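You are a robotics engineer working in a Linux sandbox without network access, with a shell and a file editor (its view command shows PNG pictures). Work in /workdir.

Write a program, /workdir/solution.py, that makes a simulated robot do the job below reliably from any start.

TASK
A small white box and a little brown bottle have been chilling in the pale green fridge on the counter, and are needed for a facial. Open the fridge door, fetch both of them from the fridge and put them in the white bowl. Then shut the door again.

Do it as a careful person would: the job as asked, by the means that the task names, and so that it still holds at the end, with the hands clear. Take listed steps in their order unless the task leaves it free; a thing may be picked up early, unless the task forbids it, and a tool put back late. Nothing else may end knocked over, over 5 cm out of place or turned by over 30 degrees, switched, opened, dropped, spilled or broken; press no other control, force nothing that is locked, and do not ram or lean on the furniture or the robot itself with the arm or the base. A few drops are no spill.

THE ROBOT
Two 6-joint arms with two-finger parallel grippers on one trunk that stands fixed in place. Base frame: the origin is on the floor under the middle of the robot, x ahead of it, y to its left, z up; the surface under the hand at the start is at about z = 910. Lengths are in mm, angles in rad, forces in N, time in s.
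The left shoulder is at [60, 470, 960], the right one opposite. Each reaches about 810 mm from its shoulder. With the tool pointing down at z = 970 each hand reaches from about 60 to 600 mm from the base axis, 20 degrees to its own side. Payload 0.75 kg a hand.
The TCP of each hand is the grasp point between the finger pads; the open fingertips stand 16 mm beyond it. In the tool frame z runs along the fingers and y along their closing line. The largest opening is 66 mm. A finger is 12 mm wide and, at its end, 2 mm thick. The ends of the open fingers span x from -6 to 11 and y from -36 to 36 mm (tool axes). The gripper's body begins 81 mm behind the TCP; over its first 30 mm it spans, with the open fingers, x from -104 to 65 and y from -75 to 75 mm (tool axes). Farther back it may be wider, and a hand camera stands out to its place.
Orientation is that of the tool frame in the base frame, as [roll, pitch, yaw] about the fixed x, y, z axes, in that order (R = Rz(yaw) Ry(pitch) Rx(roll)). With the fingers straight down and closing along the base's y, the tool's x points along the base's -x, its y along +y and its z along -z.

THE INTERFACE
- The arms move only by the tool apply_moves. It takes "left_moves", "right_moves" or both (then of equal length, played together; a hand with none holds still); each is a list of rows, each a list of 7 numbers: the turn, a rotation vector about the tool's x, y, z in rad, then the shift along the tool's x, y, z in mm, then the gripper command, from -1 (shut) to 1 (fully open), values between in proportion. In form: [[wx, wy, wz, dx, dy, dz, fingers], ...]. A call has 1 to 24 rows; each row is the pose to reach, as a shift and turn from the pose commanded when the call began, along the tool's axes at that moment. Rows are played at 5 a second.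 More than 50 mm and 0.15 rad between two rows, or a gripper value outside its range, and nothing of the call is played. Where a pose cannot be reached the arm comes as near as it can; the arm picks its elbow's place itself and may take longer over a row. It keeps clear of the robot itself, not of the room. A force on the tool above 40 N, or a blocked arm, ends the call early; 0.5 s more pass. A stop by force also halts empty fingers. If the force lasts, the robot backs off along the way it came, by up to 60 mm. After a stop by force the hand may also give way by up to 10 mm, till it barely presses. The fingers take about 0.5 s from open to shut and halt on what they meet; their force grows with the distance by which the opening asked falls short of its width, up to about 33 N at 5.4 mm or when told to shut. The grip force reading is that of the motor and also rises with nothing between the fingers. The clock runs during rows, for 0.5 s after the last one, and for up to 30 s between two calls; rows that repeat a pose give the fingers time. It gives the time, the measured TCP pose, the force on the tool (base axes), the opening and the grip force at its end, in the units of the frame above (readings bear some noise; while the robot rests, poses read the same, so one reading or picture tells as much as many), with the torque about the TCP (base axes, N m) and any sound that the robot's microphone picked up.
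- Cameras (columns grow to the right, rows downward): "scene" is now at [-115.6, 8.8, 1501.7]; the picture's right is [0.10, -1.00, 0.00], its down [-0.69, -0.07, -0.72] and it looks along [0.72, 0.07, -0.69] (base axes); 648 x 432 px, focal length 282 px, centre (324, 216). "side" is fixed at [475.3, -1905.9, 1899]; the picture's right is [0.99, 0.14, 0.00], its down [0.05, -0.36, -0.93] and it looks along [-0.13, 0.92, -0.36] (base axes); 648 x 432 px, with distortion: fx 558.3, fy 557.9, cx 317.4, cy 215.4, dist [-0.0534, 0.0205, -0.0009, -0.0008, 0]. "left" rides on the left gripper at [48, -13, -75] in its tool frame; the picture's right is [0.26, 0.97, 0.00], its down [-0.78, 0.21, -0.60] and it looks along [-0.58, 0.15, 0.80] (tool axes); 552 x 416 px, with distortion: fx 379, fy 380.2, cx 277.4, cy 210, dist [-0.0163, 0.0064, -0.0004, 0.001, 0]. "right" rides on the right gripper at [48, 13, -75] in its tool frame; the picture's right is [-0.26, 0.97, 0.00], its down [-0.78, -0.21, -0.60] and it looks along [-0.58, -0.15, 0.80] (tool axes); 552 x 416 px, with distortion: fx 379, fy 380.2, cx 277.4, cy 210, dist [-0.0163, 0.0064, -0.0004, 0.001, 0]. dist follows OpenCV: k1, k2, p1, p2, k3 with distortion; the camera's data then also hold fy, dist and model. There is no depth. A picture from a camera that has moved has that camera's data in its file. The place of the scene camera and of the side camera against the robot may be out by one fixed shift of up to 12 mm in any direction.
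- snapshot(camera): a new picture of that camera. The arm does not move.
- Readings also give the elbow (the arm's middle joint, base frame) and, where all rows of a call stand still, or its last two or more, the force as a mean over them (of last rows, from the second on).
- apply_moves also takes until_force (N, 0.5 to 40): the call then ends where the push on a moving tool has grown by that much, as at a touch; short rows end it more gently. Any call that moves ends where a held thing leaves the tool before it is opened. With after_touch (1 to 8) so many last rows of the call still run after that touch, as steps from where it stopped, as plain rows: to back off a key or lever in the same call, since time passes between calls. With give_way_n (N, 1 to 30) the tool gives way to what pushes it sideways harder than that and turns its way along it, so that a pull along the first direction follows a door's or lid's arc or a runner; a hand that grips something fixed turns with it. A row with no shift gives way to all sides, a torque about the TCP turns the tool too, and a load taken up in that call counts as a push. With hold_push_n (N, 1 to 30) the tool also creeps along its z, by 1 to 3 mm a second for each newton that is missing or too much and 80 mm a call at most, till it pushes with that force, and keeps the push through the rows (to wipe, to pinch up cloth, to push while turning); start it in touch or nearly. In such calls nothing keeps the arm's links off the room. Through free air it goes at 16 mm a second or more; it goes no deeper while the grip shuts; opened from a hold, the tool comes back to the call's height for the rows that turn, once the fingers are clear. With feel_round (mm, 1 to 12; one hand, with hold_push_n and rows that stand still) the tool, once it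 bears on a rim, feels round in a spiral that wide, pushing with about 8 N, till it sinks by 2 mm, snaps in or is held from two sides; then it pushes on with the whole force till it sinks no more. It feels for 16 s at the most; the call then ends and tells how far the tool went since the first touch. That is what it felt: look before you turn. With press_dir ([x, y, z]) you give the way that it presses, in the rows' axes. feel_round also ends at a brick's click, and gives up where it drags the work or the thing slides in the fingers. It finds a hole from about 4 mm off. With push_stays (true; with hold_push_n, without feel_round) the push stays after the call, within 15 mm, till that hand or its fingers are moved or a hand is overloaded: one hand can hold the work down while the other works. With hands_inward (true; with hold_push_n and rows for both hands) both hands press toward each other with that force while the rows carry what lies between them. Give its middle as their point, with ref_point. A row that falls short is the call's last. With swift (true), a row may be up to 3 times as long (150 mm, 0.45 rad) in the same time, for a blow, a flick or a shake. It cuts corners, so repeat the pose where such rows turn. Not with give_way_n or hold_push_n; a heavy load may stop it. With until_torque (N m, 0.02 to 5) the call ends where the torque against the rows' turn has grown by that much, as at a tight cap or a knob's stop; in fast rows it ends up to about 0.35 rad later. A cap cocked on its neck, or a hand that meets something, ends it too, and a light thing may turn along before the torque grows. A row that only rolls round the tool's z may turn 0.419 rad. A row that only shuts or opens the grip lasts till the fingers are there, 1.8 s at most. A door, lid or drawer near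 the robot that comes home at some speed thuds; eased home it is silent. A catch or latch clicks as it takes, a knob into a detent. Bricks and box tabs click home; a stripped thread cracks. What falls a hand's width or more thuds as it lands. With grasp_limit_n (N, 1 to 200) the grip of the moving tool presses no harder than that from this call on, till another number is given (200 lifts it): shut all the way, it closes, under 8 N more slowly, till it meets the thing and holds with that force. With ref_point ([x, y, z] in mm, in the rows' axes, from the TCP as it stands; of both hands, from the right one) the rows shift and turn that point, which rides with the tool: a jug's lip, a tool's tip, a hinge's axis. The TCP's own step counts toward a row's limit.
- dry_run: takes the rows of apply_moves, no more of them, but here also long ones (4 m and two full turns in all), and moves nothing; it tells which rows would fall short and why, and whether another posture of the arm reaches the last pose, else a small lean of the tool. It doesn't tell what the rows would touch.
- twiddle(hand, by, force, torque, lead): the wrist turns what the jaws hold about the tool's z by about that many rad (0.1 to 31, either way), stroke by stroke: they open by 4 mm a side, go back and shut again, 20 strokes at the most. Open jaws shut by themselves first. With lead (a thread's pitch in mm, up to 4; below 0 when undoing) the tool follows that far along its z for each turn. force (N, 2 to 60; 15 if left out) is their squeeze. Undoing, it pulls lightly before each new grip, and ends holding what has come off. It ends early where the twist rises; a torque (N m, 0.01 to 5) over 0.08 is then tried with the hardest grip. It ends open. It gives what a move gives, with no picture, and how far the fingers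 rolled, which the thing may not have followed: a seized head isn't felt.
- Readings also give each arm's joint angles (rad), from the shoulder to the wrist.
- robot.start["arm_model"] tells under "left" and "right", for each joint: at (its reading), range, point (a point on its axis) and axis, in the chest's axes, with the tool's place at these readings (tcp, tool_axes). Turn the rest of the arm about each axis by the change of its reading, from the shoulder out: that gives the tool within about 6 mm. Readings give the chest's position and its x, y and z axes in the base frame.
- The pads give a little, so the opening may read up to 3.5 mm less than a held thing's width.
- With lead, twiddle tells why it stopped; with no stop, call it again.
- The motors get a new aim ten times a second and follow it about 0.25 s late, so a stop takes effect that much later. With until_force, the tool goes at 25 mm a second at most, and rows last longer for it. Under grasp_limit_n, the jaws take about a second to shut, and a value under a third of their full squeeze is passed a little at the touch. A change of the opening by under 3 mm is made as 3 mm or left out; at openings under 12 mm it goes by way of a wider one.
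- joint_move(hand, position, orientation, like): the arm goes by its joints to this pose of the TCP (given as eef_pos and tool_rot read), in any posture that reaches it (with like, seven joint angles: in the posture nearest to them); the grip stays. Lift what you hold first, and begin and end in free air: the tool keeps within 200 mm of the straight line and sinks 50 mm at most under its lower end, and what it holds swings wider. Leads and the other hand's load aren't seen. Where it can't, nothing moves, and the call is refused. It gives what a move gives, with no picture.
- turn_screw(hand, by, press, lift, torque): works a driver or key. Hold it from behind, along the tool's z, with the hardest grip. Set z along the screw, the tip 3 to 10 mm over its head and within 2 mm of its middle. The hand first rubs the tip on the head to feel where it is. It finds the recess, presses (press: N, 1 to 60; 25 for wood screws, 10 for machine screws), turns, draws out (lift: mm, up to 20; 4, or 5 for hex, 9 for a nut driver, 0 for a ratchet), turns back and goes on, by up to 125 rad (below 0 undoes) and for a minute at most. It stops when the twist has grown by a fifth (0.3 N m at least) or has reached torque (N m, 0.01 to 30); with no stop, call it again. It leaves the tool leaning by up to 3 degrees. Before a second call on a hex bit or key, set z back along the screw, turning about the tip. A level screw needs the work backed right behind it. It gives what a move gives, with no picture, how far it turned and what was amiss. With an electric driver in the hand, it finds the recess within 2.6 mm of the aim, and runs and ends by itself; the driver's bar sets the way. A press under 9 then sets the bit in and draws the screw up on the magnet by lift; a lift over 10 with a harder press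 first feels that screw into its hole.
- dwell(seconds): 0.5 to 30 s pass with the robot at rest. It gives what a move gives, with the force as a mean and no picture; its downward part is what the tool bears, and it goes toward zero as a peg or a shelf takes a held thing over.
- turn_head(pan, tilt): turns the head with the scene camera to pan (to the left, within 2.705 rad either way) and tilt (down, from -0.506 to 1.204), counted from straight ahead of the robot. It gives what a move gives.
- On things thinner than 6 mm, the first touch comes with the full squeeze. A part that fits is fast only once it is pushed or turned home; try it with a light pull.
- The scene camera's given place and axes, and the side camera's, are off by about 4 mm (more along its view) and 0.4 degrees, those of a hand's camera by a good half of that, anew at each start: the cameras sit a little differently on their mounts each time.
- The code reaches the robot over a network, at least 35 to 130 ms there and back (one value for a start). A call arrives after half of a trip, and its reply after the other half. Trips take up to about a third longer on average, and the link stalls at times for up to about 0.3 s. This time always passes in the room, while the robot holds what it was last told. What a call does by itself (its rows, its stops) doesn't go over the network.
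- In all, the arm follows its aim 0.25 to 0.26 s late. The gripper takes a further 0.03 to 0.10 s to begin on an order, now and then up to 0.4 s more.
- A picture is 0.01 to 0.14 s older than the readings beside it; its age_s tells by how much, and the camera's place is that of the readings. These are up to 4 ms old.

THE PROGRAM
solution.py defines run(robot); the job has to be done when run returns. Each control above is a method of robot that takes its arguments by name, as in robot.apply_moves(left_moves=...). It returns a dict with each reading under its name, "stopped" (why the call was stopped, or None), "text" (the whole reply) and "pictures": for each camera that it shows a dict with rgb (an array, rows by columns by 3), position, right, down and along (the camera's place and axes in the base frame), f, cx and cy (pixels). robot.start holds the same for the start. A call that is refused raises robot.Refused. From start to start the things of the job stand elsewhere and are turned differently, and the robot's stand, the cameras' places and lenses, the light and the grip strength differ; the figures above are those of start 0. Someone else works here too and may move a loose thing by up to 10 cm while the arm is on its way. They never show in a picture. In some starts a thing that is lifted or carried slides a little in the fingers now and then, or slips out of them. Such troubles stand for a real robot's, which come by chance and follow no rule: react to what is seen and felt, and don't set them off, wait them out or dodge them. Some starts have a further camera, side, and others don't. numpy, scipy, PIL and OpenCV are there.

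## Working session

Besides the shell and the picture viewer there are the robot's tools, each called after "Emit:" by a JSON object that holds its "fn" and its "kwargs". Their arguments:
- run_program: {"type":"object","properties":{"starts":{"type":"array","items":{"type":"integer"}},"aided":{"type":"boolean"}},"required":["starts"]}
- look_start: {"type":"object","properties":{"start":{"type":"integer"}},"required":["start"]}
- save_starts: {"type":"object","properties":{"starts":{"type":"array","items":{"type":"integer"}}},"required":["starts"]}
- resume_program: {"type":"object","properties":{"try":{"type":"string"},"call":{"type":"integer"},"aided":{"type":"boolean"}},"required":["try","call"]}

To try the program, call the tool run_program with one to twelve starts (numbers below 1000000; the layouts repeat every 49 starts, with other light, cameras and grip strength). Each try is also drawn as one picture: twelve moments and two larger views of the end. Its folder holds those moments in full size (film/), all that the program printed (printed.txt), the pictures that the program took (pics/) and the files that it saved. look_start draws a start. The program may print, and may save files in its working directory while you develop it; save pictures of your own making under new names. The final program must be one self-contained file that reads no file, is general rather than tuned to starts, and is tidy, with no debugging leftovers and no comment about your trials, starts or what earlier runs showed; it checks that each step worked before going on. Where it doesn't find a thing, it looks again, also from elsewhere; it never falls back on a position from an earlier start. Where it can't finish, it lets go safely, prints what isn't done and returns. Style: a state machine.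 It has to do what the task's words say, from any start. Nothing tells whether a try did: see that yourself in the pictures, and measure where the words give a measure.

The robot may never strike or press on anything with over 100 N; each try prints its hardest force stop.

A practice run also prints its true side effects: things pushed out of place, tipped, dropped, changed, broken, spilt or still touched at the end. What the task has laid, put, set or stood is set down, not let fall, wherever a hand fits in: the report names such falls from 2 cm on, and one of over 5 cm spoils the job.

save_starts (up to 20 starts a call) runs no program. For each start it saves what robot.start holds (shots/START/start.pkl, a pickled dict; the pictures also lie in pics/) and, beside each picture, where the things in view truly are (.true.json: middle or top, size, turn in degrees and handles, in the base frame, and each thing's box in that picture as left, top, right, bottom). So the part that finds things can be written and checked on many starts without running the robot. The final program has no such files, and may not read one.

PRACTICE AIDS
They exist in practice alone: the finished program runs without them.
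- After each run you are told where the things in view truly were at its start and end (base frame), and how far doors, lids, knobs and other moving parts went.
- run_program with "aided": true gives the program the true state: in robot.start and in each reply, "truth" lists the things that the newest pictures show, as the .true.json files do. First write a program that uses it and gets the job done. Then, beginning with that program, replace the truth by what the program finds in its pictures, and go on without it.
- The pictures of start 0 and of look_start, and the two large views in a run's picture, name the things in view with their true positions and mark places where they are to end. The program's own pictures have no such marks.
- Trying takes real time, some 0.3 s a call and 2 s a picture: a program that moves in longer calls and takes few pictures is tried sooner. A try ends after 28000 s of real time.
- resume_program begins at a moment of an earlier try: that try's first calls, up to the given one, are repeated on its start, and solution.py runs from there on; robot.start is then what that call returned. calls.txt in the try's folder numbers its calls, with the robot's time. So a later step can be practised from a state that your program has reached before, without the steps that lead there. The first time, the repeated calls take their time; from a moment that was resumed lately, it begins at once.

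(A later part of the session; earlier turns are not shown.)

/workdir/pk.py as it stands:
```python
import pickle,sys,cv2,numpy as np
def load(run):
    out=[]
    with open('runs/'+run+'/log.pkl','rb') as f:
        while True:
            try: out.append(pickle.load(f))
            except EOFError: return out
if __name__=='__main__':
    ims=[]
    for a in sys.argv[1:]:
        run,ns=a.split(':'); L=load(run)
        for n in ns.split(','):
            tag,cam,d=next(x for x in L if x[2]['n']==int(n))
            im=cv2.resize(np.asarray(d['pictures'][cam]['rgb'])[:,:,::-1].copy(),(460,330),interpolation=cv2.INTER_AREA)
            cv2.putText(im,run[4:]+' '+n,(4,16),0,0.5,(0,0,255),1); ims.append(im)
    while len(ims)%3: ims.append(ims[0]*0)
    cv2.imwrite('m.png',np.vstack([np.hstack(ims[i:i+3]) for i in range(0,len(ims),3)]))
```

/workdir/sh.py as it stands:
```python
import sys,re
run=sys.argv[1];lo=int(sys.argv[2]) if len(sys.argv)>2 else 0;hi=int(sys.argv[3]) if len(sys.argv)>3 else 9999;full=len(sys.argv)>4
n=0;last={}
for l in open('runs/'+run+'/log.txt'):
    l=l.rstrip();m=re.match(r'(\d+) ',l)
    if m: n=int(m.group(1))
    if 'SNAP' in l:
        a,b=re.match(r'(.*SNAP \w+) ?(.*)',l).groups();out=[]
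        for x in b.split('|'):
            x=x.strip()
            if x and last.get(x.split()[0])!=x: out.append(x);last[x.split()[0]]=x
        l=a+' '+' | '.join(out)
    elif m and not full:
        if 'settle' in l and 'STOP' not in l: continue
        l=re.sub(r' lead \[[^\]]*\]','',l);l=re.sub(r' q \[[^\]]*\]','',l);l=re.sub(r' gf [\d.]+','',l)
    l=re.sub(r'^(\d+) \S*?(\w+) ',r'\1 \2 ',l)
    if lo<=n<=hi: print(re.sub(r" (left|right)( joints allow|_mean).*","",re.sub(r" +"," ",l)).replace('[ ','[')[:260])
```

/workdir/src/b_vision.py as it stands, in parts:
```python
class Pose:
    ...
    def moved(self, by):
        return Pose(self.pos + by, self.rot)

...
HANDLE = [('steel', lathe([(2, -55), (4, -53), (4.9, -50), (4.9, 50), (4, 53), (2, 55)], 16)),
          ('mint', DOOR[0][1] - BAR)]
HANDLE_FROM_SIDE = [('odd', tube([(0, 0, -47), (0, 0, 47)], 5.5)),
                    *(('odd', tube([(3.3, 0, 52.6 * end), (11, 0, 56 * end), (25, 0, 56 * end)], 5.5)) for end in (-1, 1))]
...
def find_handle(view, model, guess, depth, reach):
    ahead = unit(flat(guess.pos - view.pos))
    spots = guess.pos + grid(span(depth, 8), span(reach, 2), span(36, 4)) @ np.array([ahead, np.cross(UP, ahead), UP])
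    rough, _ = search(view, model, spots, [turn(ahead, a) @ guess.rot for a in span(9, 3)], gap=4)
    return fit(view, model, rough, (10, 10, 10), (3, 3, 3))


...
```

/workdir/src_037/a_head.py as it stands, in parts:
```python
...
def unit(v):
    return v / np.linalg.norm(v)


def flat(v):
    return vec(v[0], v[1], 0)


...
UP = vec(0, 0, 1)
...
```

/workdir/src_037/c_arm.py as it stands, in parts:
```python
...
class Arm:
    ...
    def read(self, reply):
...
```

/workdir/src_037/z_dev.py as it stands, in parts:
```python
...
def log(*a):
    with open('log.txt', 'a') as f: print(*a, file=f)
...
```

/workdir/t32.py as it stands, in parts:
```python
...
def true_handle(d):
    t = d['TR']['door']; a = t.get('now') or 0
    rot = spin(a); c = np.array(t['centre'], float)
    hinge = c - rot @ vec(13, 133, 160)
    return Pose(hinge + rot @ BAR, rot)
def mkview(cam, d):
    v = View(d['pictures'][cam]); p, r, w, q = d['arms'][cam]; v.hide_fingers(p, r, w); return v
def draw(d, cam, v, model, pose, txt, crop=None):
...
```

Emit:
{"fn": "run_program", "kwargs": {"starts": [216,244,395,325,374,352,394,351,330,318,342,378], "aided": true}}

```text
start 216: the program ran to its end; ended at 250 s after 222 calls; force stops 0; side effects: none; picture: runs/043_start216/film.png
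truly, at the start (base frame, mm): skincare fridge door middle [513.0, 1.0, 1070.0], turned to 0.0 degrees (shut 0.0, open 115.0); manicure soak bowl middle [365.0, 318.0, 938.0], turned -35.0 degrees; jade roller middle [600.0, 283.0, 918.0], turned 180.0 degrees; cooling globe middle [450.0, 460.0, 972.0], turned 90.0 degrees
truly, at the end (base frame, mm): skincare fridge door middle [512.0, 1.0, 1070.0], turned to 0.0 degrees (shut 0.0, open 115.0); lavender oil bottle middle [387.0, 318.0, 960.0], turned 107.0 degrees; manicure soak bowl middle [365.0, 318.0, 938.0], turned -35.0 degrees; eye gel box middle [347.0, 314.0, 966.0], turned 96.0 degrees; cooling globe middle [450.0, 460.0, 972.0], turned 90.0 degrees; coconut oil bottle middle [480.0, 560.0, 979.0], turned -90.0 degrees; almond oil bottle middle [480.0, 660.0, 979.0], turned -90.0 degrees; cooling globe middle [570.0, 460.0, 972.0], turned 90.0 degrees; jade roller stone middle [600.0, 345.0, 921.0], turned to 1.6 degrees (shut 0.0, open 360.0)
truly, parts that move: skincare fridge door turns from 0 (shut) to 115 (open) degrees: 0 at the start, 0 to 95.8 on the way, 0 at the end; jade roller stone turns from 0 (shut) to 360 (open) degrees: 1.6 at the start, 1.6 to 1.6 on the way, 1.6 at the end; skincare fridge power switch turns from -10 (shut) to 10 (open) degrees: -10 at the start, -10 to -10 on the way, -10 at the end; massage oil warmer power switch turns from -10 (shut) to 10 (open) degrees: -10 at the start, -10 to -10 on the way, -10 at the end
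shut_door: the handle is not between the fingers
shut_door: the handle is not between the fingers
Both are in the bowl and the door is shut.

start 244: the program ran to its end; ended at 215 s after 180 calls; force stops 0; side effects: none; picture: runs/043_start244/film.png
truly, at the start (base frame, mm): skincare fridge door middle [563.0, 51.0, 1070.0], turned to 0.0 degrees (shut 0.0, open 115.0); manicure soak bowl middle [463.0, 212.0, 938.0], turned -107.0 degrees; cooling globe middle [500.0, 510.0, 972.0], turned 90.0 degrees
truly, at the end (base frame, mm): skincare fridge door middle [562.0, 51.0, 1070.0], turned to 0.0 degrees (shut 0.0, open 115.0); lavender oil bottle middle [472.0, 247.0, 961.0], turned 106.0 degrees; manicure soak bowl middle [450.0, 245.0, 938.0], turned -106.0 degrees; eye gel box middle [432.0, 246.0, 966.0], turned 87.0 degrees; cooling globe middle [500.0, 510.0, 972.0], turned 90.0 degrees; coconut oil bottle middle [530.0, 610.0, 979.0], turned -90.0 degrees; almond oil bottle middle [530.0, 710.0, 979.0], turned -90.0 degrees; cooling globe middle [620.0, 510.0, 972.0], turned 90.0 degrees
truly, parts that move: skincare fridge door turns from 0 (shut) to 115 (open) degrees: 0 at the start, 0 to 95.5 on the way, 0 at the end; jade roller stone turns from 0 (shut) to 360 (open) degrees: 1.6 at the start, 1.6 to 1.6 on the way, 1.6 at the end; skincare fridge power switch turns from -10 (shut) to 10 (open) degrees: -10 at the start, -10 to -10 on the way, -10 at the end
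Both are in the bowl and the door is shut.

start 395: the program ran to its end; ended at 172 s after 144 calls; force stops 0; side effects: none; picture: runs/043_start395/film.png
truly, at the start (base frame, mm): skincare fridge door middle [463.0, -49.0, 1070.0], turned to 0.0 degrees (shut 0.0, open 115.0); manicure soak bowl middle [388.0, 195.0, 938.0], turned 4.0 degrees; skincare fridge middle [620.0, -50.0, 1065.0], turned -90.0 degrees; cooling globe middle [400.0, 410.0, 972.0], turned 90.0 degrees; jade roller middle [550.0, 233.0, 918.0], turned 180.0 degrees; jade roller stone middle [550.0, 295.0, 921.0], turned to 1.6 degrees (shut 0.0, open 360.0)
truly, at the end (base frame, mm): skincare fridge door middle [462.0, -49.0, 1070.0], turned to 0.0 degrees (shut 0.0, open 115.0); lavender oil bottle middle [404.0, 187.0, 960.0], turned 91.0 degrees; manicure soak bowl middle [388.0, 195.0, 938.0], turned 4.0 degrees; eye gel box middle [371.0, 200.0, 966.0], turned 91.0 degrees; coconut oil bottle middle [430.0, 510.0, 979.0], turned -90.0 degrees; cooling globe middle [400.0, 410.0, 972.0], turned 90.0 degrees; almond oil bottle middle [430.0, 610.0, 979.0], turned -90.0 degrees; cooling globe middle [520.0, 410.0, 972.0], turned 90.0 degrees; teal wax pot middle [400.0, 730.0, 954.0], turned 90.0 degrees; jade roller stone middle [550.0, 295.0, 921.0], turned to 1.6 degrees (shut 0.0, open 360.0)
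truly, parts that move: skincare fridge door turns from 0 (shut) to 115 (open) degrees: 0 at the start, 0 to 96.7 on the way, 0 at the end; jade roller stone turns from 0 (shut) to 360 (open) degrees: 1.6 at the start, 1.6 to 1.6 on the way, 1.6 at the end; skincare fridge power switch turns from -10 (shut) to 10 (open) degrees: -10 at the start, -10 to -10 on the way, -10 at the end; massage oil warmer power switch turns from -10 (shut) to 10 (open) degrees: -10 at the start, -10 to -10 on the way, -10 at the end
Both are in the bowl and the door is shut.

start 325: the program ran to its end; ended at 206 s after 172 calls; force stops 0; side effects: none; picture: runs/043_start325/film.png
truly, at the start (base frame, mm): skincare fridge door middle [513.0, 1.0, 1070.0], turned to 0.0 degrees (shut 0.0, open 115.0); manicure soak bowl middle [405.0, 261.0, 938.0], turned 83.0 degrees; eye gel box middle [550.0, -20.0, 1010.0], turned 90.0 degrees; skincare fridge power switch middle [580.0, -139.0, 960.0], turned to -10.0 degrees (shut -10.0, open 10.0); cooling globe middle [450.0, 460.0, 972.0], turned 90.0 degrees; jade roller middle [600.0, 283.0, 918.0], turned 180.0 degrees; jade roller stone middle [600.0, 345.0, 921.0], turned to 1.6 degrees (shut 0.0, open 360.0); skincare fridge middle [670.0, 0.0, 1065.0], turned -90.0 degrees
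truly, at the end (base frame, mm): skincare fridge door middle [512.0, 0.0, 1070.0], turned to 0.0 degrees (shut 0.0, open 115.0); lavender oil bottle middle [414.0, 261.0, 930.0], turned 116.0 degrees; manicure soak bowl middle [411.0, 261.0, 938.0], turned 83.0 degrees; eye gel box middle [413.0, 269.0, 960.0], turned 49.0 degrees; cooling globe middle [450.0, 460.0, 972.0], turned 90.0 degrees; coconut oil bottle middle [480.0, 560.0, 979.0], turned -90.0 degrees; almond oil bottle middle [480.0, 660.0, 979.0], turned -90.0 degrees; cooling globe middle [570.0, 460.0, 972.0], turned 90.0 degrees; jade roller stone middle [600.0, 345.0, 921.0], turned to 1.6 degrees (shut 0.0, open 360.0)
truly, parts that move: skincare fridge door turns from 0 (shut) to 115 (open) degrees: 0 at the start, 0 to 93.4 on the way, 0 at the end; skincare fridge power switch turns from -10 (shut) to 10 (open) degrees: -10 at the start, -10 to -10 on the way, -10 at the end; jade roller stone turns from 0 (shut) to 360 (open) degrees: 1.6 at the start, 1.6 to 1.6 on the way, 1.6 at the end; massage oil warmer power switch turns from -10 (shut) to 10 (open) degrees: -10 at the start, -10 to -10 on the way, -10 at the end
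Both are in the bowl and the door is shut.

start 374: the program ran to its end; ended at 202 s after 171 calls; force stops 0; side effects: none; picture: runs/043_start374/film.png
truly, at the start (base frame, mm): skincare fridge door middle [513.0, 1.0, 1070.0], turned to 0.0 degrees (shut 0.0, open 115.0); manicure soak bowl middle [405.0, 261.0, 938.0], turned 83.0 degrees; skincare fridge power switch middle [580.0, -139.0, 960.0], turned to -10.0 degrees (shut -10.0, open 10.0); skincare fridge middle [670.0, 0.0, 1065.0], turned -90.0 degrees
truly, at the end (base frame, mm): skincare fridge door middle [511.0, 2.0, 1070.0], turned to 0.0 degrees (shut 0.0, open 115.0); lavender oil bottle middle [422.0, 260.0, 960.0], turned 101.0 degrees; manicure soak bowl middle [405.0, 261.0, 938.0], turned 83.0 degrees; eye gel box middle [390.0, 265.0, 966.0], turned 90.0 degrees; cooling globe middle [450.0, 460.0, 972.0], turned 90.0 degrees; coconut oil bottle middle [480.0, 560.0, 979.0], turned -90.0 degrees; almond oil bottle middle [480.0, 660.0, 979.0], turned -90.0 degrees; cooling globe middle [570.0, 460.0, 972.0], turned 90.0 degrees; jade roller stone middle [600.0, 345.0, 921.0], turned to 1.6 degrees (shut 0.0, open 360.0)
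truly, parts that move: skincare fridge door turns from 0 (shut) to 115 (open) degrees: 0 at the start, 0 to 95.2 on the way, 0 at the end; skincare fridge power switch turns from -10 (shut) to 10 (open) degrees: -10 at the start, -10 to -10 on the way, -10 at the end; jade roller stone turns from 0 (shut) to 360 (open) degrees: 1.6 at the start, 1.6 to 1.6 on the way, 1.6 at the end; massage oil warmer power switch turns from -10 (shut) to 10 (open) degrees: -10 at the start, -10 to -10 on the way, -10 at the end
Both are in the bowl and the door is shut.

start 352: the program ran to its end; ended at 196 s after 162 calls; force stops 0; side effects: none; picture: runs/043_start352/film.png
truly, at the start (base frame, mm): skincare fridge door middle [513.0, 1.0, 1070.0], turned to 0.0 degrees (shut 0.0, open 115.0); manicure soak bowl middle [367.0, 246.0, 938.0], turned 69.0 degrees; skincare fridge power switch middle [580.0, -139.0, 960.0], turned to -10.0 degrees (shut -10.0, open 10.0); jade roller middle [600.0, 283.0, 918.0], turned 180.0 degrees; cooling globe middle [450.0, 460.0, 972.0], turned 90.0 degrees
truly, at the end (base frame, mm): skincare fridge door middle [512.0, 3.0, 1070.0], turned to 0.0 degrees (shut 0.0, open 115.0); lavender oil bottle middle [387.0, 240.0, 960.0], turned 92.0 degrees; manicure soak bowl middle [367.0, 246.0, 938.0], turned 69.0 degrees; eye gel box middle [351.0, 245.0, 966.0], turned 85.0 degrees; cooling globe middle [450.0, 460.0, 972.0], turned 90.0 degrees; coconut oil bottle middle [480.0, 560.0, 979.0], turned -90.0 degrees; almond oil bottle middle [480.0, 660.0, 979.0], turned -90.0 degrees; cooling globe middle [570.0, 460.0, 972.0], turned 90.0 degrees; jade roller stone middle [600.0, 345.0, 921.0],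 turned to 1.6 degrees (shut 0.0, open 360.0)
truly, parts that move: skincare fridge door turns from 0 (shut) to 115 (open) degrees: 0 at the start, 0 to 96 on the way, 0 at the end; skincare fridge power switch turns from -10 (shut) to 10 (open) degrees: -10 at the start, -10 to -10 on the way, -10 at the end; jade roller stone turns from 0 (shut) to 360 (open) degrees: 1.6 at the start, 1.6 to 1.6 on the way, 1.6 at the end
Both are in the bowl and the door is shut.

start 394: the program ran to its end; ended at 222 s after 186 calls; force stops 0; side effects: none; picture: runs/043_start394/film.png
truly, at the start (base frame, mm): skincare fridge door middle [463.0, -49.0, 1070.0], turned to 0.0 degrees (shut 0.0, open 115.0); manicure soak bowl middle [403.0, 282.0, 938.0], turned -23.0 degrees; coconut oil bottle middle [430.0, 510.0, 979.0], turned -90.0 degrees; cooling globe middle [400.0, 410.0, 972.0], turned 90.0 degrees; almond oil bottle middle [430.0, 610.0, 979.0], turned -90.0 degrees; cooling globe middle [520.0, 410.0, 972.0], turned 90.0 degrees; skincare fridge power switch middle [530.0, -189.0, 960.0], turned to -10.0 degrees (shut -10.0, open 10.0); teal wax pot middle [400.0, 730.0, 954.0], turned 90.0 degrees; skincare fridge middle [620.0, -50.0, 1065.0], turned -90.0 degrees; jade roller stone middle [550.0, 295.0, 921.0], turned to 1.6 degrees (shut 0.0, open 360.0); massage oil warmer power switch middle [626.0, 555.0, 945.0], turned to -10.0 degrees (shut -10.0, open 10.0); jade roller middle [550.0, 233.0, 918.0], turned 180.0 degrees; massage oil warmer middle [680.0, 550.0, 965.0], turned -90.0 degrees
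truly, at the end (base frame, mm): skincare fridge door middle [463.0, -46.0, 1070.0], turned to 0.0 degrees (shut 0.0, open 115.0); lavender oil bottle middle [426.0, 281.0, 960.0], turned 61.0 degrees; manicure soak bowl middle [403.0, 282.0, 938.0], turned -23.0 degrees; eye gel box middle [387.0, 287.0, 966.0], turned 96.0 degrees; coconut oil bottle middle [430.0, 510.0, 979.0], turned -90.0 degrees; cooling globe middle [400.0, 410.0, 972.0], turned 90.0 degrees; almond oil bottle middle [430.0, 610.0, 979.0], turned -90.0 degrees; cooling globe middle [520.0, 410.0, 972.0], turned 90.0 degrees; teal wax pot middle [400.0, 730.0, 954.0], turned 90.0 degrees; jade roller stone middle [550.0, 295.0, 921.0], turned to 1.6 degrees (shut 0.0, open 360.0); skincare fridge power switch middle [526.0, -188.0, 960.0], turned to -10.0 degrees (shut -10.0, open 10.0)
truly, parts that move: skincare fridge door turns from 0 (shut) to 115 (open) degrees: 0 at the start, 0 to 99.9 on the way, 0 at the end; skincare fridge power switch turns from -10 (shut) to 10 (open) degrees: -10 at the start, -10 to -10 on the way, -10 at the end; jade roller stone turns from 0 (shut) to 360 (open) degrees: 1.6 at the start, 1.6 to 1.6 on the way, 1.6 at the end; massage oil warmer power switch turns from -10 (shut) to 10 (open) degrees: -10 at the start, -10 to -10 on the way, -10 at the end
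lift: the bottle slipped out of the fingers
pick: the bottle isn't where it seemed to be
Both are in the bowl and the door is shut.

start 351: the program ran to its end; ended at 221 s after 187 calls; force stops 0; side effects: none; picture: runs/043_start351/film.png
truly, at the start (base frame, mm): skincare fridge door middle [563.0, 51.0, 1070.0], turned to 0.0 degrees (shut 0.0, open 115.0); manicure soak bowl middle [520.0, 339.0, 938.0], turned 76.0 degrees
truly, at the end (base frame, mm): skincare fridge door middle [560.0, 54.0, 1070.0], turned to 0.0 degrees (shut 0.0, open 115.0); lavender oil bottle middle [541.0, 348.0, 960.0], turned 113.0 degrees; manicure soak bowl middle [520.0, 339.0, 938.0], turned 76.0 degrees; eye gel box middle [499.0, 330.0, 966.0], turned 99.0 degrees; cooling globe middle [500.0, 510.0, 972.0], turned 90.0 degrees; coconut oil bottle middle [530.0, 610.0, 979.0], turned -90.0 degrees; almond oil bottle middle [530.0, 710.0, 979.0], turned -90.0 degrees; cooling globe middle [620.0, 510.0, 972.0], turned 90.0 degrees
truly, parts that move: skincare fridge door turns from 0 (shut) to 115 (open) degrees: 0 at the start, 0 to 94.1 on the way, 0 at the end; jade roller stone turns from 0 (shut) to 360 (open) degrees: 1.6 at the start, 1.6 to 1.6 on the way, 1.6 at the end; skincare fridge power switch turns from -10 (shut) to 10 (open) degrees: -10 at the start, -10 to -10 on the way, -10 at the end; massage oil warmer power switch turns from -10 (shut) to 10 (open) degrees: -10 at the start, -10 to -10 on the way, -10 at the end
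Both are in the bowl and the door is shut.

start 330: the program ran to its end; ended at 208 s after 167 calls; force stops 0; side effects: none; picture: runs/043_start330/film.png
truly, at the start (base frame, mm): skincare fridge door middle [563.0, 51.0, 1070.0], turned to 0.0 degrees (shut 0.0, open 115.0); manicure soak bowl middle [464.0, 318.0, 938.0], turned 69.0 degrees; cooling globe middle [500.0, 510.0, 972.0], turned 90.0 degrees
truly, at the end (base frame, mm): skincare fridge door middle [562.0, 52.0, 1070.0], turned to 0.0 degrees (shut 0.0, open 115.0); lavender oil bottle middle [481.0, 325.0, 960.0], turned 111.0 degrees; manicure soak bowl middle [464.0, 318.0, 938.0], turned 69.0 degrees; eye gel box middle [447.0, 317.0, 966.0], turned 97.0 degrees; cooling globe middle [500.0, 510.0, 972.0], turned 90.0 degrees; coconut oil bottle middle [530.0, 610.0, 979.0], turned -90.0 degrees; almond oil bottle middle [530.0, 710.0, 979.0], turned -90.0 degrees; cooling globe middle [620.0, 510.0, 972.0], turned 90.0 degrees
truly, parts that move: skincare fridge door turns from 0 (shut) to 115 (open) degrees: 0 at the start, 0 to 97.5 on the way, 0 at the end; jade roller stone turns from 0 (shut) to 360 (open) degrees: 1.6 at the start, 1.6 to 1.6 on the way, 1.6 at the end; massage oil warmer power switch turns from -10 (shut) to 10 (open) degrees: -10 at the start, -10 to -10 on the way, -10 at the end
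Both are in the bowl and the door is shut.

start 318: the program ran to its end; ended at 176 s after 145 calls; force stops 0; side effects: none; picture: runs/043_start318/film.png
truly, at the start (base frame, mm): skincare fridge door middle [463.0, -49.0, 1070.0], turned to 0.0 degrees (shut 0.0, open 115.0); manicure soak bowl middle [318.0, 172.0, 938.0], turned -64.0 degrees; skincare fridge power switch middle [530.0, -189.0, 960.0], turned to -10.0 degrees (shut -10.0, open 10.0); skincare fridge middle [620.0, -50.0, 1065.0], turned -90.0 degrees; cooling globe middle [400.0, 410.0, 972.0], turned 90.0 degrees; jade roller middle [550.0, 233.0, 918.0], turned 180.0 degrees; jade roller stone middle [550.0, 295.0, 921.0], turned to 1.6 degrees (shut 0.0, open 360.0)
truly, at the end (base frame, mm): skincare fridge door middle [461.0, -48.0, 1070.0], turned to 0.0 degrees (shut 0.0, open 115.0); lavender oil bottle middle [344.0, 163.0, 960.0], turned 74.0 degrees; manicure soak bowl middle [318.0, 172.0, 938.0], turned -64.0 degrees; eye gel box middle [306.0, 175.0, 966.0], turned 78.0 degrees; coconut oil bottle middle [430.0, 510.0, 979.0], turned -90.0 degrees; cooling globe middle [400.0, 410.0, 972.0], turned 90.0 degrees; almond oil bottle middle [430.0, 610.0, 979.0], turned -90.0 degrees; cooling globe middle [520.0, 410.0, 972.0], turned 90.0 degrees; teal wax pot middle [400.0, 730.0, 954.0], turned 90.0 degrees; jade roller stone middle [550.0, 295.0, 921.0], turned to 1.6 degrees (shut 0.0, open 360.0)
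truly, parts that move: skincare fridge door turns from 0 (shut) to 115 (open) degrees: 0 at the start, 0 to 97.6 on the way, 0 at the end; skincare fridge power switch turns from -10 (shut) to 10 (open) degrees: -10 at the start, -10 to -10 on the way, -10 at the end; jade roller stone turns from 0 (shut) to 360 (open) degrees: 1.6 at the start, 1.6 to 1.6 on the way, 1.6 at the end
Both are in the bowl and the door is shut.

start 342: the program ran to its end; ended at 238 s after 211 calls; force stops 5, the hardest at 40 N; side effects: none; picture: runs/043_start342/film.png
truly, at the start (base frame, mm): skincare fridge door middle [563.0, 51.0, 1070.0], turned to 0.0 degrees (shut 0.0, open 115.0); manicure soak bowl middle [463.0, 212.0, 938.0], turned -107.0 degrees
truly, at the end (base frame, mm): skincare fridge door middle [560.0, 53.0, 1070.0], turned to 0.0 degrees (shut 0.0, open 115.0); lavender oil bottle middle [467.0, 245.0, 961.0], turned 98.0 degrees; manicure soak bowl middle [448.0, 244.0, 938.0], turned -109.0 degrees; eye gel box middle [429.0, 242.0, 966.0], turned 87.0 degrees; cooling globe middle [500.0, 510.0, 972.0], turned 90.0 degrees; coconut oil bottle middle [530.0, 610.0, 979.0], turned -90.0 degrees; almond oil bottle middle [530.0, 710.0, 979.0], turned -90.0 degrees; cooling globe middle [620.0, 510.0, 972.0], turned 90.0 degrees
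truly, parts that move: skincare fridge door turns from 0 (shut) to 115 (open) degrees: 0 at the start, 0 to 96.4 on the way, 0 at the end; jade roller stone turns from 0 (shut) to 360 (open) degrees: 1.6 at the start, 1.6 to 1.6 on the way, 1.6 at the end
open_door: the door sticks
Both are in the bowl and the door is shut.

start 378: the program ran to its end; ended at 181 s after 149 calls; force stops 0; side effects: none; picture: runs/043_start378/film.png
truly, at the start (base frame, mm): skincare fridge door middle [463.0, -49.0, 1070.0], turned to 0.0 degrees (shut 0.0, open 115.0); manicure soak bowl middle [361.0, 287.0, 938.0], turned -175.0 degrees; coconut oil bottle middle [430.0, 510.0, 979.0], turned -90.0 degrees; cooling globe middle [400.0, 410.0, 972.0], turned 90.0 degrees; almond oil bottle middle [430.0, 610.0, 979.0], turned -90.0 degrees; cooling globe middle [520.0, 410.0, 972.0], turned 90.0 degrees; teal wax pot middle [400.0, 730.0, 954.0], turned 90.0 degrees; skincare fridge middle [620.0, -50.0, 1065.0], turned -90.0 degrees; jade roller stone middle [550.0, 295.0, 921.0], turned to 1.6 degrees (shut 0.0, open 360.0); massage oil warmer power switch middle [626.0, 555.0, 945.0], turned to -10.0 degrees (shut -10.0, open 10.0); jade roller middle [550.0, 233.0, 918.0], turned -180.0 degrees; massage oil warmer middle [680.0, 550.0, 965.0], turned -90.0 degrees
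truly, at the end (base frame, mm): skincare fridge door middle [466.0, -58.0, 1070.0], turned to 0.0 degrees (shut 0.0, open 115.0); lavender oil bottle middle [381.0, 283.0, 960.0], turned 98.0 degrees; manicure soak bowl middle [361.0, 287.0, 938.0], turned -175.0 degrees; eye gel box middle [341.0, 286.0, 966.0], turned 99.0 degrees; coconut oil bottle middle [430.0, 510.0, 979.0], turned -90.0 degrees; cooling globe middle [400.0, 410.0, 972.0], turned 90.0 degrees; almond oil bottle middle [430.0, 610.0, 979.0], turned -90.0 degrees; cooling globe middle [520.0, 410.0, 972.0], turned 90.0 degrees; teal wax pot middle [400.0, 730.0, 954.0], turned 90.0 degrees; jade roller stone middle [550.0, 295.0, 921.0], turned to 1.6 degrees (shut 0.0, open 360.0); skincare fridge power switch middle [538.0, -195.0, 960.0], turned to -10.0 degrees (shut -10.0, open 10.0)
truly, parts that move: skincare fridge door turns from 0 (shut) to 115 (open) degrees: 0 at the start, 0 to 92.5 on the way, 0 at the end; jade roller stone turns from 0 (shut) to 360 (open) degrees: 1.6 at the start, 1.6 to 1.6 on the way, 1.6 at the end; massage oil warmer power switch turns from -10 (shut) to 10 (open) degrees: -10 at the start, -10 to -10 on the way, -10 at the end; skincare fridge power switch turns from -10 (shut) to 10 (open) degrees: -10 at the start, -10 to -10 on the way, -10 at the end
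Both are in the bowl and the door is shut.
```

```bash
cd /workdir && python3 sh.py 043_start216 | grep -n -E "handle (far|near)|anchor|!!|== |SNAP left|grip l|item \[|held|spot_bowl|marks" | cut -c1-150 | head -120; echo ------; python3 sh.py 043_start325 | awk '/== pick/{f=1} f' | grep -v "see_cab\|see_in" | cut -c1-170 | head -90
```

```text
1:== survey
11:8 look SNAP left 
12: spot_bowl [-17.1 -23.7 -0.5] [0.7 0.2 -0. ] q0.86
15:== clear_way
17:== open_door
21:13 look SNAP left 
22: handle far [2.2 -5. 9.5] q0.56
25:15 look SNAP left fridge [670, 0, 1065] -90.0
26: handle far [-1.9 -1.9 9.7] q0.54
28:18 look SNAP left 
29: handle near [-4.4 5.8 7.7] q0.69 shift [0.2 -0.3 6.2]
31:20 look SNAP left 
32: handle near [-8.1 8.2 4.8] q0.69 shift [-1.1 -1.3 3.9]
35:24 grip l t27 at [472.9 113.1 1066.3] err [0.2 -0.5 -1.1] F [-14.5 10.9 -1. ] w 11.7
36: anchor [-2.3 -0.5 0. ] shift [-3.4 -1.7 3.9] angle 0.0
80:48 grip l t46 at [360. 68.1 1068. ] err [-1.8 0. 0.9] F [-4.2 6.4 -2.5] w 31.7
86:== clear_way
88:== open_door
93: handle far [-20.2 9.9 12.8] q0.94
96: handle near [-8.6 5.7 10.3] q0.93 shift [-14.3 1.6 8.3]
99: handle near [-10.1 4.1 6.3] q0.80 shift [-14. 1.2 5. ]
103: anchor [2.6 -1.5 0. ] shift [-11. 0.7 5. ] angle 21.5
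108:== find_item
109:67 grip l t72 at [260. 452.8 1200.8] err [0. 2.8 0.8] F [-0.6 0.4 -1.8] w 65.7
117:== pick
120:73 look SNAP left 
121: item [-18.3 -25.5 2.6] [3.7 5.3 -0. ] q0.75
123:76 look SNAP left 
124: item [-18.2 -22.6 3.9] [2.7 3.8 0. ] q0.74
126:78 look SNAP left 
127: item [-18.1 -20.8 4.8] [2.3 2.2 -0.1] q0.65
129:80 grip l t88 at [541.6 30.3 1029.3] err [1.3 -0.6 1.1] F [-9.7 12. -0.7] w 11.8
130:== lift
134:== place
139:87 look SNAP left 
140: held [-0.4 0.1 -7.5] [-1.2 -1.6 2.1] q0.50
141: spot_bowl [-17.1 -23.7 -0.5] [2.5 9.3 -0. ] q0.30
146:90 look SNAP left 
147: held [1.5 1.9 -6.5] [0.9 -4.4 0.8] q0.49
148: spot_bowl [-17.1 -23.7 -0.5] [-6.8 1. 0.1] q0.16
152:94 grip l t103 at [380.3 304. 979. ] err [2. 0.4 3.3] F [1. -0.6 6.3] w 27.7
157:98 look SNAP left 
158: spot_bowl [-16.5 -25.5 -1.9] [0.9 0.2 -0. ] q0.73
159: marks bottle 1495
160:== find_item
161:99 grip l t108 at [308.2 299.4 1066.3] err [2.3 -2.5 -3.2] F [7.1 -7.8 -1.2] w 65.7
168:== pick
171:105 look SNAP left 
172: item [-22.3 -22.8 4.9] [0.5 -1.8 -4.2] q0.73
174:108 look SNAP left 
175: item [-19.9 -21.1 5.3] [0.8 -1.6 -4. ] q0.74
177:112 look SNAP left 
178: item [-18.3 -19.2 5.4] [1. -1.9 -3.4] q0.67
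180:114 grip l t125 at [540.2 -35. 1050.1] err [0.5 -0.2 2.6] F [-5.1 6.7 1.8] w 35.5
181:== lift
185:== place
190:121 look SNAP left box [325, 312, 1083] 98.0 3
191: held [-2.2 0.9 -4.8] [3.9 -4. 0.7] q0.44
196:124 look SNAP left box [339, 315, 1090] 98.0 1
197: held [-1.1 2.5 -4.3] [4.5 -9.4 0.4] q0.41
201:128 grip l t142 at [341.3 304.1 998.7] err [1.1 1.1 1.7] F [1.8 2.7 5.5] w 51.3
206:132 look SNAP left 
207: spot_bowl [-16.7 -25.4 -2.1] [0.9 0.2 -0. ] q0.72
208: marks box 176
209:== find_item
210:133 grip l t146 at [306.9 301.7 1060.8] err [-0. 1.5 -7.3] F [3.9 -1.1 -7.4] w 66.0
216:== clear_way
218:== shut_door
221: anchor [-5.4 -1.3 0. ] shift [-9.7 0.8 5. ] angle 96.3
235:149 look SNAP left 
236: handle far [-15.9 -37. -0.2] q0.38
239:151 look SNAP left 
240: handle far [-15.5 -35. 0.6] q0.40
242:154 look SNAP left 
243: handle near [-18.9 -20.6 -4. ] q0.15 shift [-15.5 -35. 0. ]
245:158 look SNAP left 
246: handle near [9.3 -13.6 22.8] q0.28 shift [-15.5 -35. 0. ]
249:163 grip l t184 at [346.5 42.4 1074.8] err [-0.9 0.3 -0.5] F [1.7 -13.1 -0.5] w 0.0
250:!! shut_door: the handle is not between the fingers
251:== regain_door
253:165 grip l t186 at [347. 40.9 1078.9] err [0.5 -1.5 3.6] F [-1.2 7.8 -4.2] w 32.0
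261:== clear_way
263:== shut_door
268:174 look SNAP left 
269: handle far [-13.3 -37.7 -11.9] q0.43
272:176 look SNAP left 
273: handle far [-13. -35.8 -12.8] q0.42
275:180 look SNAP left 
276: handle near [-3. -18.8 1.4] q0.19 shift [-13. -35.8 0. ]
278:182 look SNAP left 
279: handle near [8.5 -14.7 23.2] q0.32 shift [-13. -35.8 0. ]
282:187 grip l t211 at [363.9 52.5 1083.1] err [0.5 2.3 7.8] F [-2.6 5.2 2.4] w 0.0
283:!! shut_door: the handle is not between the fingers
284:== regain_door
286:189 grip l t213 at [363.9 52.3 1082.8] err [0. -0.2 7.5] F [-0.8 5.5 1.8] w 32.0
294:== clear_way
296:== shut_door
301:198 look SNAP left 
302: handle far [-15.5 -38.5 -8.2] q0.39
305:200 look SNAP left 
306: handle far [-15.3 -36.2 -3.5] q0.41
308:204 look SNAP left 
309: handle near [9.5 -19.2 4.5] q0.45 shift [-17.8 -25.7 3.6]
311:208 look SNAP left 
312: handle near [4.1 -15.9 2.4] q0.24 shift [-17.8 -25.7 3.6]
315:213 grip l t239 at [378. 74.8 1077.9] err [0.7 4.1 -1. ] F [-6.3 19.7 0. ] w 11.7
316: anchor [2.1 3.6 0. ] shift [-17.1 -21.6 3.6] angle 19.8
322:219 grip l t246 at [455.9 98. 1075.8] err [0.2 -1. -3.1] F [1.8 -5. 3.2] w 31.7
329:== return_bowl
330:== finish
------
== pick
 plan bottle merit 6.4 -15.0 30.0 0.0 room 7 stretch 533
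72 pick l t85 at [467.7 59.3 1080.4] err [1.6 -1.5 -2.1] F [-5.5 5. 2.4] w 65.7
75 look SNAP left 
 item [-6.3 -7.9 6.4] [1.6 5.3 -0. ] q0.77
76 pick l t89 at [501.3 51.7 1055.6] err [-5.4 3.7 -1.4] F [-11.9 13.2 -1.8] w 65.7
78 look SNAP left 
 item [-8.1 -7.6 6.6] [1.2 4.3 -0.1] q0.71
79 pick l t92 at [527.9 43.6 1042.8] err [-1.8 1.7 0.4] F [-12.5 13.5 -2.2] w 45.6
81 look SNAP left 
 item [-9. -7.2 7.7] [1. 2.2 0. ] q0.63
82 pick l t94 at [548.6 37.1 1029.4] err [-0.4 0.3 -1.7] F [-13.5 14.3 -1.7] w 45.6
83 grip l t96 at [549.9 35.7 1031.3] err [0.9 -1.1 0.2] F [-7.1 9.7 -0.4] w 11.8
== lift
84 carry l t97 at [550.2 35.3 1049.1] err [3.7 -2.2 -12. ] F [-8.7 11.6 -5.4] w 11.8
85 carry l t98 at [535.3 34.9 1047.3] err [7.3 -7.4 -25.8] F [16.1 -18.6 -0.2] w 11.8
86 carry l t100 at [473.3 50.5 1080.5] err [8.1 -8.4 -20.6] F [12.4 -16.1 -0.3] w 11.8
== place
87 carry l t101 at [471. 54.9 1054.2] err [5.8 -4. -11.9] F [7.1 -12.5 2.1] w 11.8
88 carry l t103 at [324.3 257.5 1064.3] err [5.4 -4.6 -1.8] F [8.1 -10.4 -1.1] w 11.8
89 overview SNAP scene bottle [320, 266, 1036] 99.0 2
 see_bowl [410.5 258.7 910. ] q1.00 s0.54
90 look SNAP left bottle [320, 267, 1036] 99.0 2
 held [-0.1 -1.2 -6.9] [2. -1.1 0.1] q0.48
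 spot_bowl [-7.4 -4.5 8.5] [-1.7 -2. -0. ] q1.00
 rest (np.float64(5.7), np.float64(29.5), array([28.8, -4.8, 70.9]), 2)
91 carry l t106 at [424.4 249.6 1071.4] err [0.4 -0.6 2.1] F [-9. 6.8 -3.1] w 11.8
92 overview SNAP scene bottle [422, 257, 1044] 99.0 1
 see_bowl [410.7 258.8 910. ] q0.98 s0.50
93 look SNAP left 
 held [1.6 -0.2 -6.4] [1.5 -5. -1.1] q0.43
 spot_bowl [-7.4 -4.5 8.5] [9.5 -1.6 0.1] q0.16
 rest (np.float64(5.9), np.float64(32.5), array([27. , -3.1, 69.2]), 1)
94 carry l t109 at [430. 249.3 1017. ] err [2.6 -2.2 7.3] F [-2. -1.8 4.5] w 11.8
96 carry l t111 at [430.8 251.3 987.7] err [0.4 0.1 3. ] F [-0.7 -1.6 5.9] w 11.8
97 grip l t113 at [429.8 251.9 986.3] err [-0.6 0.7 1.6] F [-1.6 2.5 -1.5] w 27.8
98 place l t114 at [401.3 253.8 1013.8] err [0.3 -0.5 -14.7] F [3.5 -0.5 -8.4] w 27.8
99 sight_bowl l t116 at [361.9 255.4 1069.8] err [3.3 -3.6 -8.7] F [10.1 -10.2 -0.2] w 65.8
100 overview SNAP scene bottle [425, 262, 961] 100.0
 see_bowl [411.5 258.8 910. ] q0.97 s0.55
101 look SNAP left 
 spot_bowl [-7.6 -6.1 9.2] [-1.5 -1.2 -0. ] q0.99
 marks bottle 1301
== find_item
102 grip l t117 at [361.8 255.6 1069.7] err [3.2 -3.4 -8.8] F [8.8 -9.1 0.2] w 65.8
103 withdraw l t118 at [279.9 264.4 1130.7] err [2.4 -3.2 -9.3] F [4.2 -2.9 -7.6] w 65.8
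104 travel l t120 at [280.3 291.8 1194.3] err [0.3 -8.2 -5.7] F [1.3 -3.7 -6.8] w 65.8
105 overview SNAP scene 
 see_bowl [411. 258.9 910. ] q1.00 s0.70
== pick
 plan box merit 11.9 -15.0 20.0 0.0 room 17 stretch 569
106 pick l t123 at [460. -3.1 1081.1] err [0.5 1.5 -2.8] F [-5. 6.7 1.8] w 65.8
108 look SNAP left 
 item [-10.2 -9. 13.2] [-2.3 -2.9 -0.3] q0.86
109 pick l t126 at [495.1 -17. 1071.8] err [-2.6 -1.1 -2.4] F [-11.1 17.2 -2.3] w 65.8
111 look SNAP left 
 item [-9.9 -8.7 11.1] [-1.9 -2.4 -0.1] q0.91
112 pick l t128 at [525.9 -24. 1061.2] err [0.4 -0.9 -0.7] F [-14.1 17.4 -2. ] w 65.8
113 look SNAP left 
 item [-9.7 -8.4 9.7] [-1.7 -2.1 0.1] q0.91
114 pick l t129 at [548.5 -31. 1050.2] err [-0.1 -2.2 -1.7] F [-14.3 19.3 -2. ] w 65.8
117 grip l t134 at [549.7 -29. 1043.1] err [1.1 -0.2 -8.8] F [0.6 -2.8 -0.1] w 35.9
== lift
118 carry l t135 at [549.1 -28.5 1059.5] err [3.3 -0.4 -22.4] F [-4. 7.6 -6.6] w 35.9
120 carry l t138 at [527.4 -26.5 1075.1] err [1.6 -3.7 -18.8] F [15.2 -22.1 0.3] w 33.9
121 carry l t140 at [459.9 -9.9 1106.6] err [2.2 -5.1 -15.3] F [12.6 -20.9 1.6] w 33.9
== place
122 carry l t140 at [459.5 -9.7 1105.7] err [1.8 -4.9 -14.5] F [12.6 -21. 1.5] w 33.9
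123 carry l t143 at [319.2 255.9 1132.2] err [0. -5.8 12. ] F [7.8 -9.5 1.8] w 33.8
124 overview SNAP scene box [322, 263, 1068] 84.0 16
 see_bowl [410.9 258.5 910. ] q1.00 s0.59
125 look SNAP left box [321, 264, 1068] 84.0 16
 held [-16.4 1.1 12.9] [-1.6 -8.6 -4.8] q0.43
 rest (np.float64(5.3), np.float64(28.0), array([-18.4, 4.6, 114.7]), 3)
126 carry l t146 at [373.9 261.3 1163. ] err [-3.1 3.4 14.2] F [-8.6 7. -6.5] w 33.8
127 overview SNAP scene box [369, 266, 1101] 83.0 9
 see_bowl [410.8 258.8 910. ] q0.91 s0.64
128 look SNAP left box [369, 266, 1101] 84.0 8
 held [-11.3 1.4 17.6] [-0.6 -23.3 -2.6] q0.41
 rest (np.float64(5.8), np.float64(41.5), array([-21.3, 3.8, 113.7]), 1)
129 carry l t149 at [376.7 260.1 1073.6] err [-2.3 3.3 18.8] F [-0.3 -1.6 7.9] w 33.8
132 carry l t153 at [382.9 254.3 1032. ] err [0.9 -2.2 2.2] F [-1.7 -1.1 7.3] w 33.8
133 grip l t155 at [383. 254.4 1032. ] err [1. -2.1 2.2] F [-1.6 3.5 -2.2] w 49.8
134 place l t156 at [357.8 256.5 1064.7] err [1.9 -2.8 -13.3] F [3.5 -1.8 -7.8] w 49.8
135 sight_bowl l t158 at [360.8 254. 1071.3] err [2.3 -3.4 -7.9] F [6.8 -10.1 2.4] w 65.8
136 overview SNAP scene bowl [411, 261, 938] 83.0 | box [413, 269, 960] 49.0 71 | bottle [414, 261, 930] 116.0 89
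 see_bowl [415.7 257.1 910. ] q0.93 s0.48
137 look SNAP left 
 spot_bowl [-6.3 -3.9 9.2] [-1.5 -1.2 0. ] q0.99
 marks box 411
```

```bash
cd /workdir && cat > t52.py <<'E'
from t32 import *
import re
ims=[]
for run in sys.argv[1:]:
    L=load(run);txt=open('runs/%s/log.txt'%run).read()
    for tag,cam,d in L:
        if 'sight_handle' not in tag: continue
        pre,post=txt.split('\n%d '%d['n'],1)
        if cam=='left' and '== shut_door' not in pre: continue
        line=post.split('\n')[1]
        v=mkview(cam,d);h=true_handle(d)
        sh=np.array(re.findall(r'anchor \[[^\]]*\] shift \[([^\]]*)\]',post)[0].split(),float)
        o=[]
        for m in (HANDLE,HANDLE_FROM_SIDE):
            seen,q=find_handle(v,m,h.moved(sh),*((32,60) if 'far' in line else (0,36)))
            ahead=unit(flat(h.pos-v.pos));e=seen.pos-h.pos-sh
            o.append('%s q%.2f'%(np.round([e@ahead,e@np.cross(UP,ahead),e[2]]),q))
            if run.endswith('216') and cam=='left' and len(ims)<8: ims.append(draw(d,cam,v,m,seen,'%d %.2f'%(d['n'],q),(340,600)))
        print(run,cam,d['n'],line.split()[1],*o,flush=True)
if ims: cv2.imwrite('m.png',np.vstack([np.hstack(ims[0::2]),np.hstack(ims[1::2])]))
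E
python3 t52.py 043_start216 043_start325 043_start374 043_start352 043_start351 043_start342
```

```text
043_start216 right 54 far [11. 13.  8.] q0.94 [16. 14.  7.] q0.80
043_start216 right 57 near [16.  5.  5.] q0.89 [14.  5.  3.] q0.69
043_start216 right 59 near [14.  4.  1.] q0.80 [23.  5.  3.] q0.76
043_start216 left 149 far [  7.  -7. -15.] q0.35 [16. -7. -9.] q0.58
043_start216 left 151 far [  9.  -5. -17.] q0.36 [10. -5. -7.] q0.57
043_start216 left 154 near [ 4.  9. -9.] q0.14 [ 25.   1. -10.] q0.59
043_start216 left 158 near [38.  2. -3.] q0.29 [-18.  10. -21.] q0.40
043_start216 left 174 far [  9.  -9. -11.] q0.43 [  0.  -7. -11.] q0.53
043_start216 left 176 far [  9.  -7. -16.] q0.43 [10. -6. -8.] q0.56
043_start216 left 180 near [ 8.  9. -6.] q0.18 [20.  3. -4.] q0.66
043_start216 left 182 near [ 19.  10. -10.] q0.19 [29.  4.  1.] q0.65
043_start216 left 198 far [  7.  -9. -13.] q0.38 [ 7. -8. -9.] q0.54
043_start216 left 200 far [ 8. -7. -7.] q0.42 [-5. -5. -8.] q0.60
043_start216 left 204 near [19.  5. -3.] q0.22 [ 0.  4. -9.] q0.71
043_start216 left 208 near [29.  7. -2.] q0.24 [17.  4. 34.] q0.35
043_start325 right 50 far [-1. 10. 10.] q0.85 [ 9. 11. 10.] q0.80
043_start325 right 54 near [7. 0. 5.] q0.87 [ 6. -0.  2.] q0.70
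043_start325 right 58 near [ 9. -0.  4.] q0.75 [-4. 22. 29.] q0.17
043_start325 left 154 far [-3.  3.  5.] q0.80 [14.  4. 23.] q0.50
043_start325 left 158 near [-8. -4.  2.] q0.63 [ 4. -4. 10.] q0.73
043_start325 left 160 near [-6. -4.  1.] q0.65 [-12.  20.  -6.] q0.31
043_start374 right 52 far [ 6. 11.  9.] q0.90 [12. 11.  9.] q0.79
043_start374 right 55 near [10.  3.  5.] q0.89 [16.  3.  2.] q0.77
043_start374 right 57 near [10.  2.  3.] q0.84 [21.  3.  4.] q0.81
043_start374 left 148 far [6. 6. 3.] q0.79 [-12.   6.   9.] q0.49
043_start374 left 152 near [ 3. -1.  4.] q0.78 [ 9. -1.  5.] q0.82
043_start374 left 156 near [ 3. -1.  2.] q0.73 [12. -1.  5.] q0.81
043_start352 right 49 far [ -1. -15.  -5.] q0.86 [  8. -15.  -7.] q0.82
043_start352 right 53 near [ 9. -8. -1.] q0.76 [ 9. -8. -4.] q0.71
043_start352 right 55 near [10. -8. -0.] q0.63 [ 4. -8. -3.] q0.69
043_start352 left 143 far [  6.  -9. -17.] q0.92 [ 11.  -9. -13.] q0.73
043_start352 left 147 near [ 0. -9. -8.] q0.65 [19. -4. -5.] q0.35
043_start352 left 149 near [  0.  -8. -17.] q0.67 [15. -7. -4.] q0.76
043_start351 right 54 far [ 7. 21.  6.] q0.75 [ 7. 21.  4.] q0.73
043_start351 right 56 near [13. 13.  4.] q0.88 [-0.  9.  0.] q0.37
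043_start351 right 59 near [14. 12.  1.] q0.66 [ 6. 12.  1.] q0.40
043_start351 left 162 far [ 2. 12. -8.] q0.95 [ 8. 13. -5.] q0.73
043_start351 left 166 near [-2. 11. -2.] q0.68 [ 5. 12. -2.] q0.81
043_start351 left 170 near [-0.  9. -1.] q0.70 [ 5. 10. -0.] q0.82
043_start342 right 93 far [10.  6.  1.] q0.84 [15.  6.  1.] q0.77
043_start342 right 96 near [11. -2. -6.] q0.67 [11. -1.  3.] q0.63
043_start342 right 98 near [ 23.  -2. -10.] q0.53 [29. -2.  0.] q0.47
043_start342 left 188 far [ 7. 12. -9.] q0.97 [11. 13. -8.] q0.74
043_start342 left 192 near [ 2.  9. -7.] q0.59 [13. 10. -1.] q0.75
043_start342 left 196 near [ 1.  8. -7.] q0.71 [12.  9.  0.] q0.80
```

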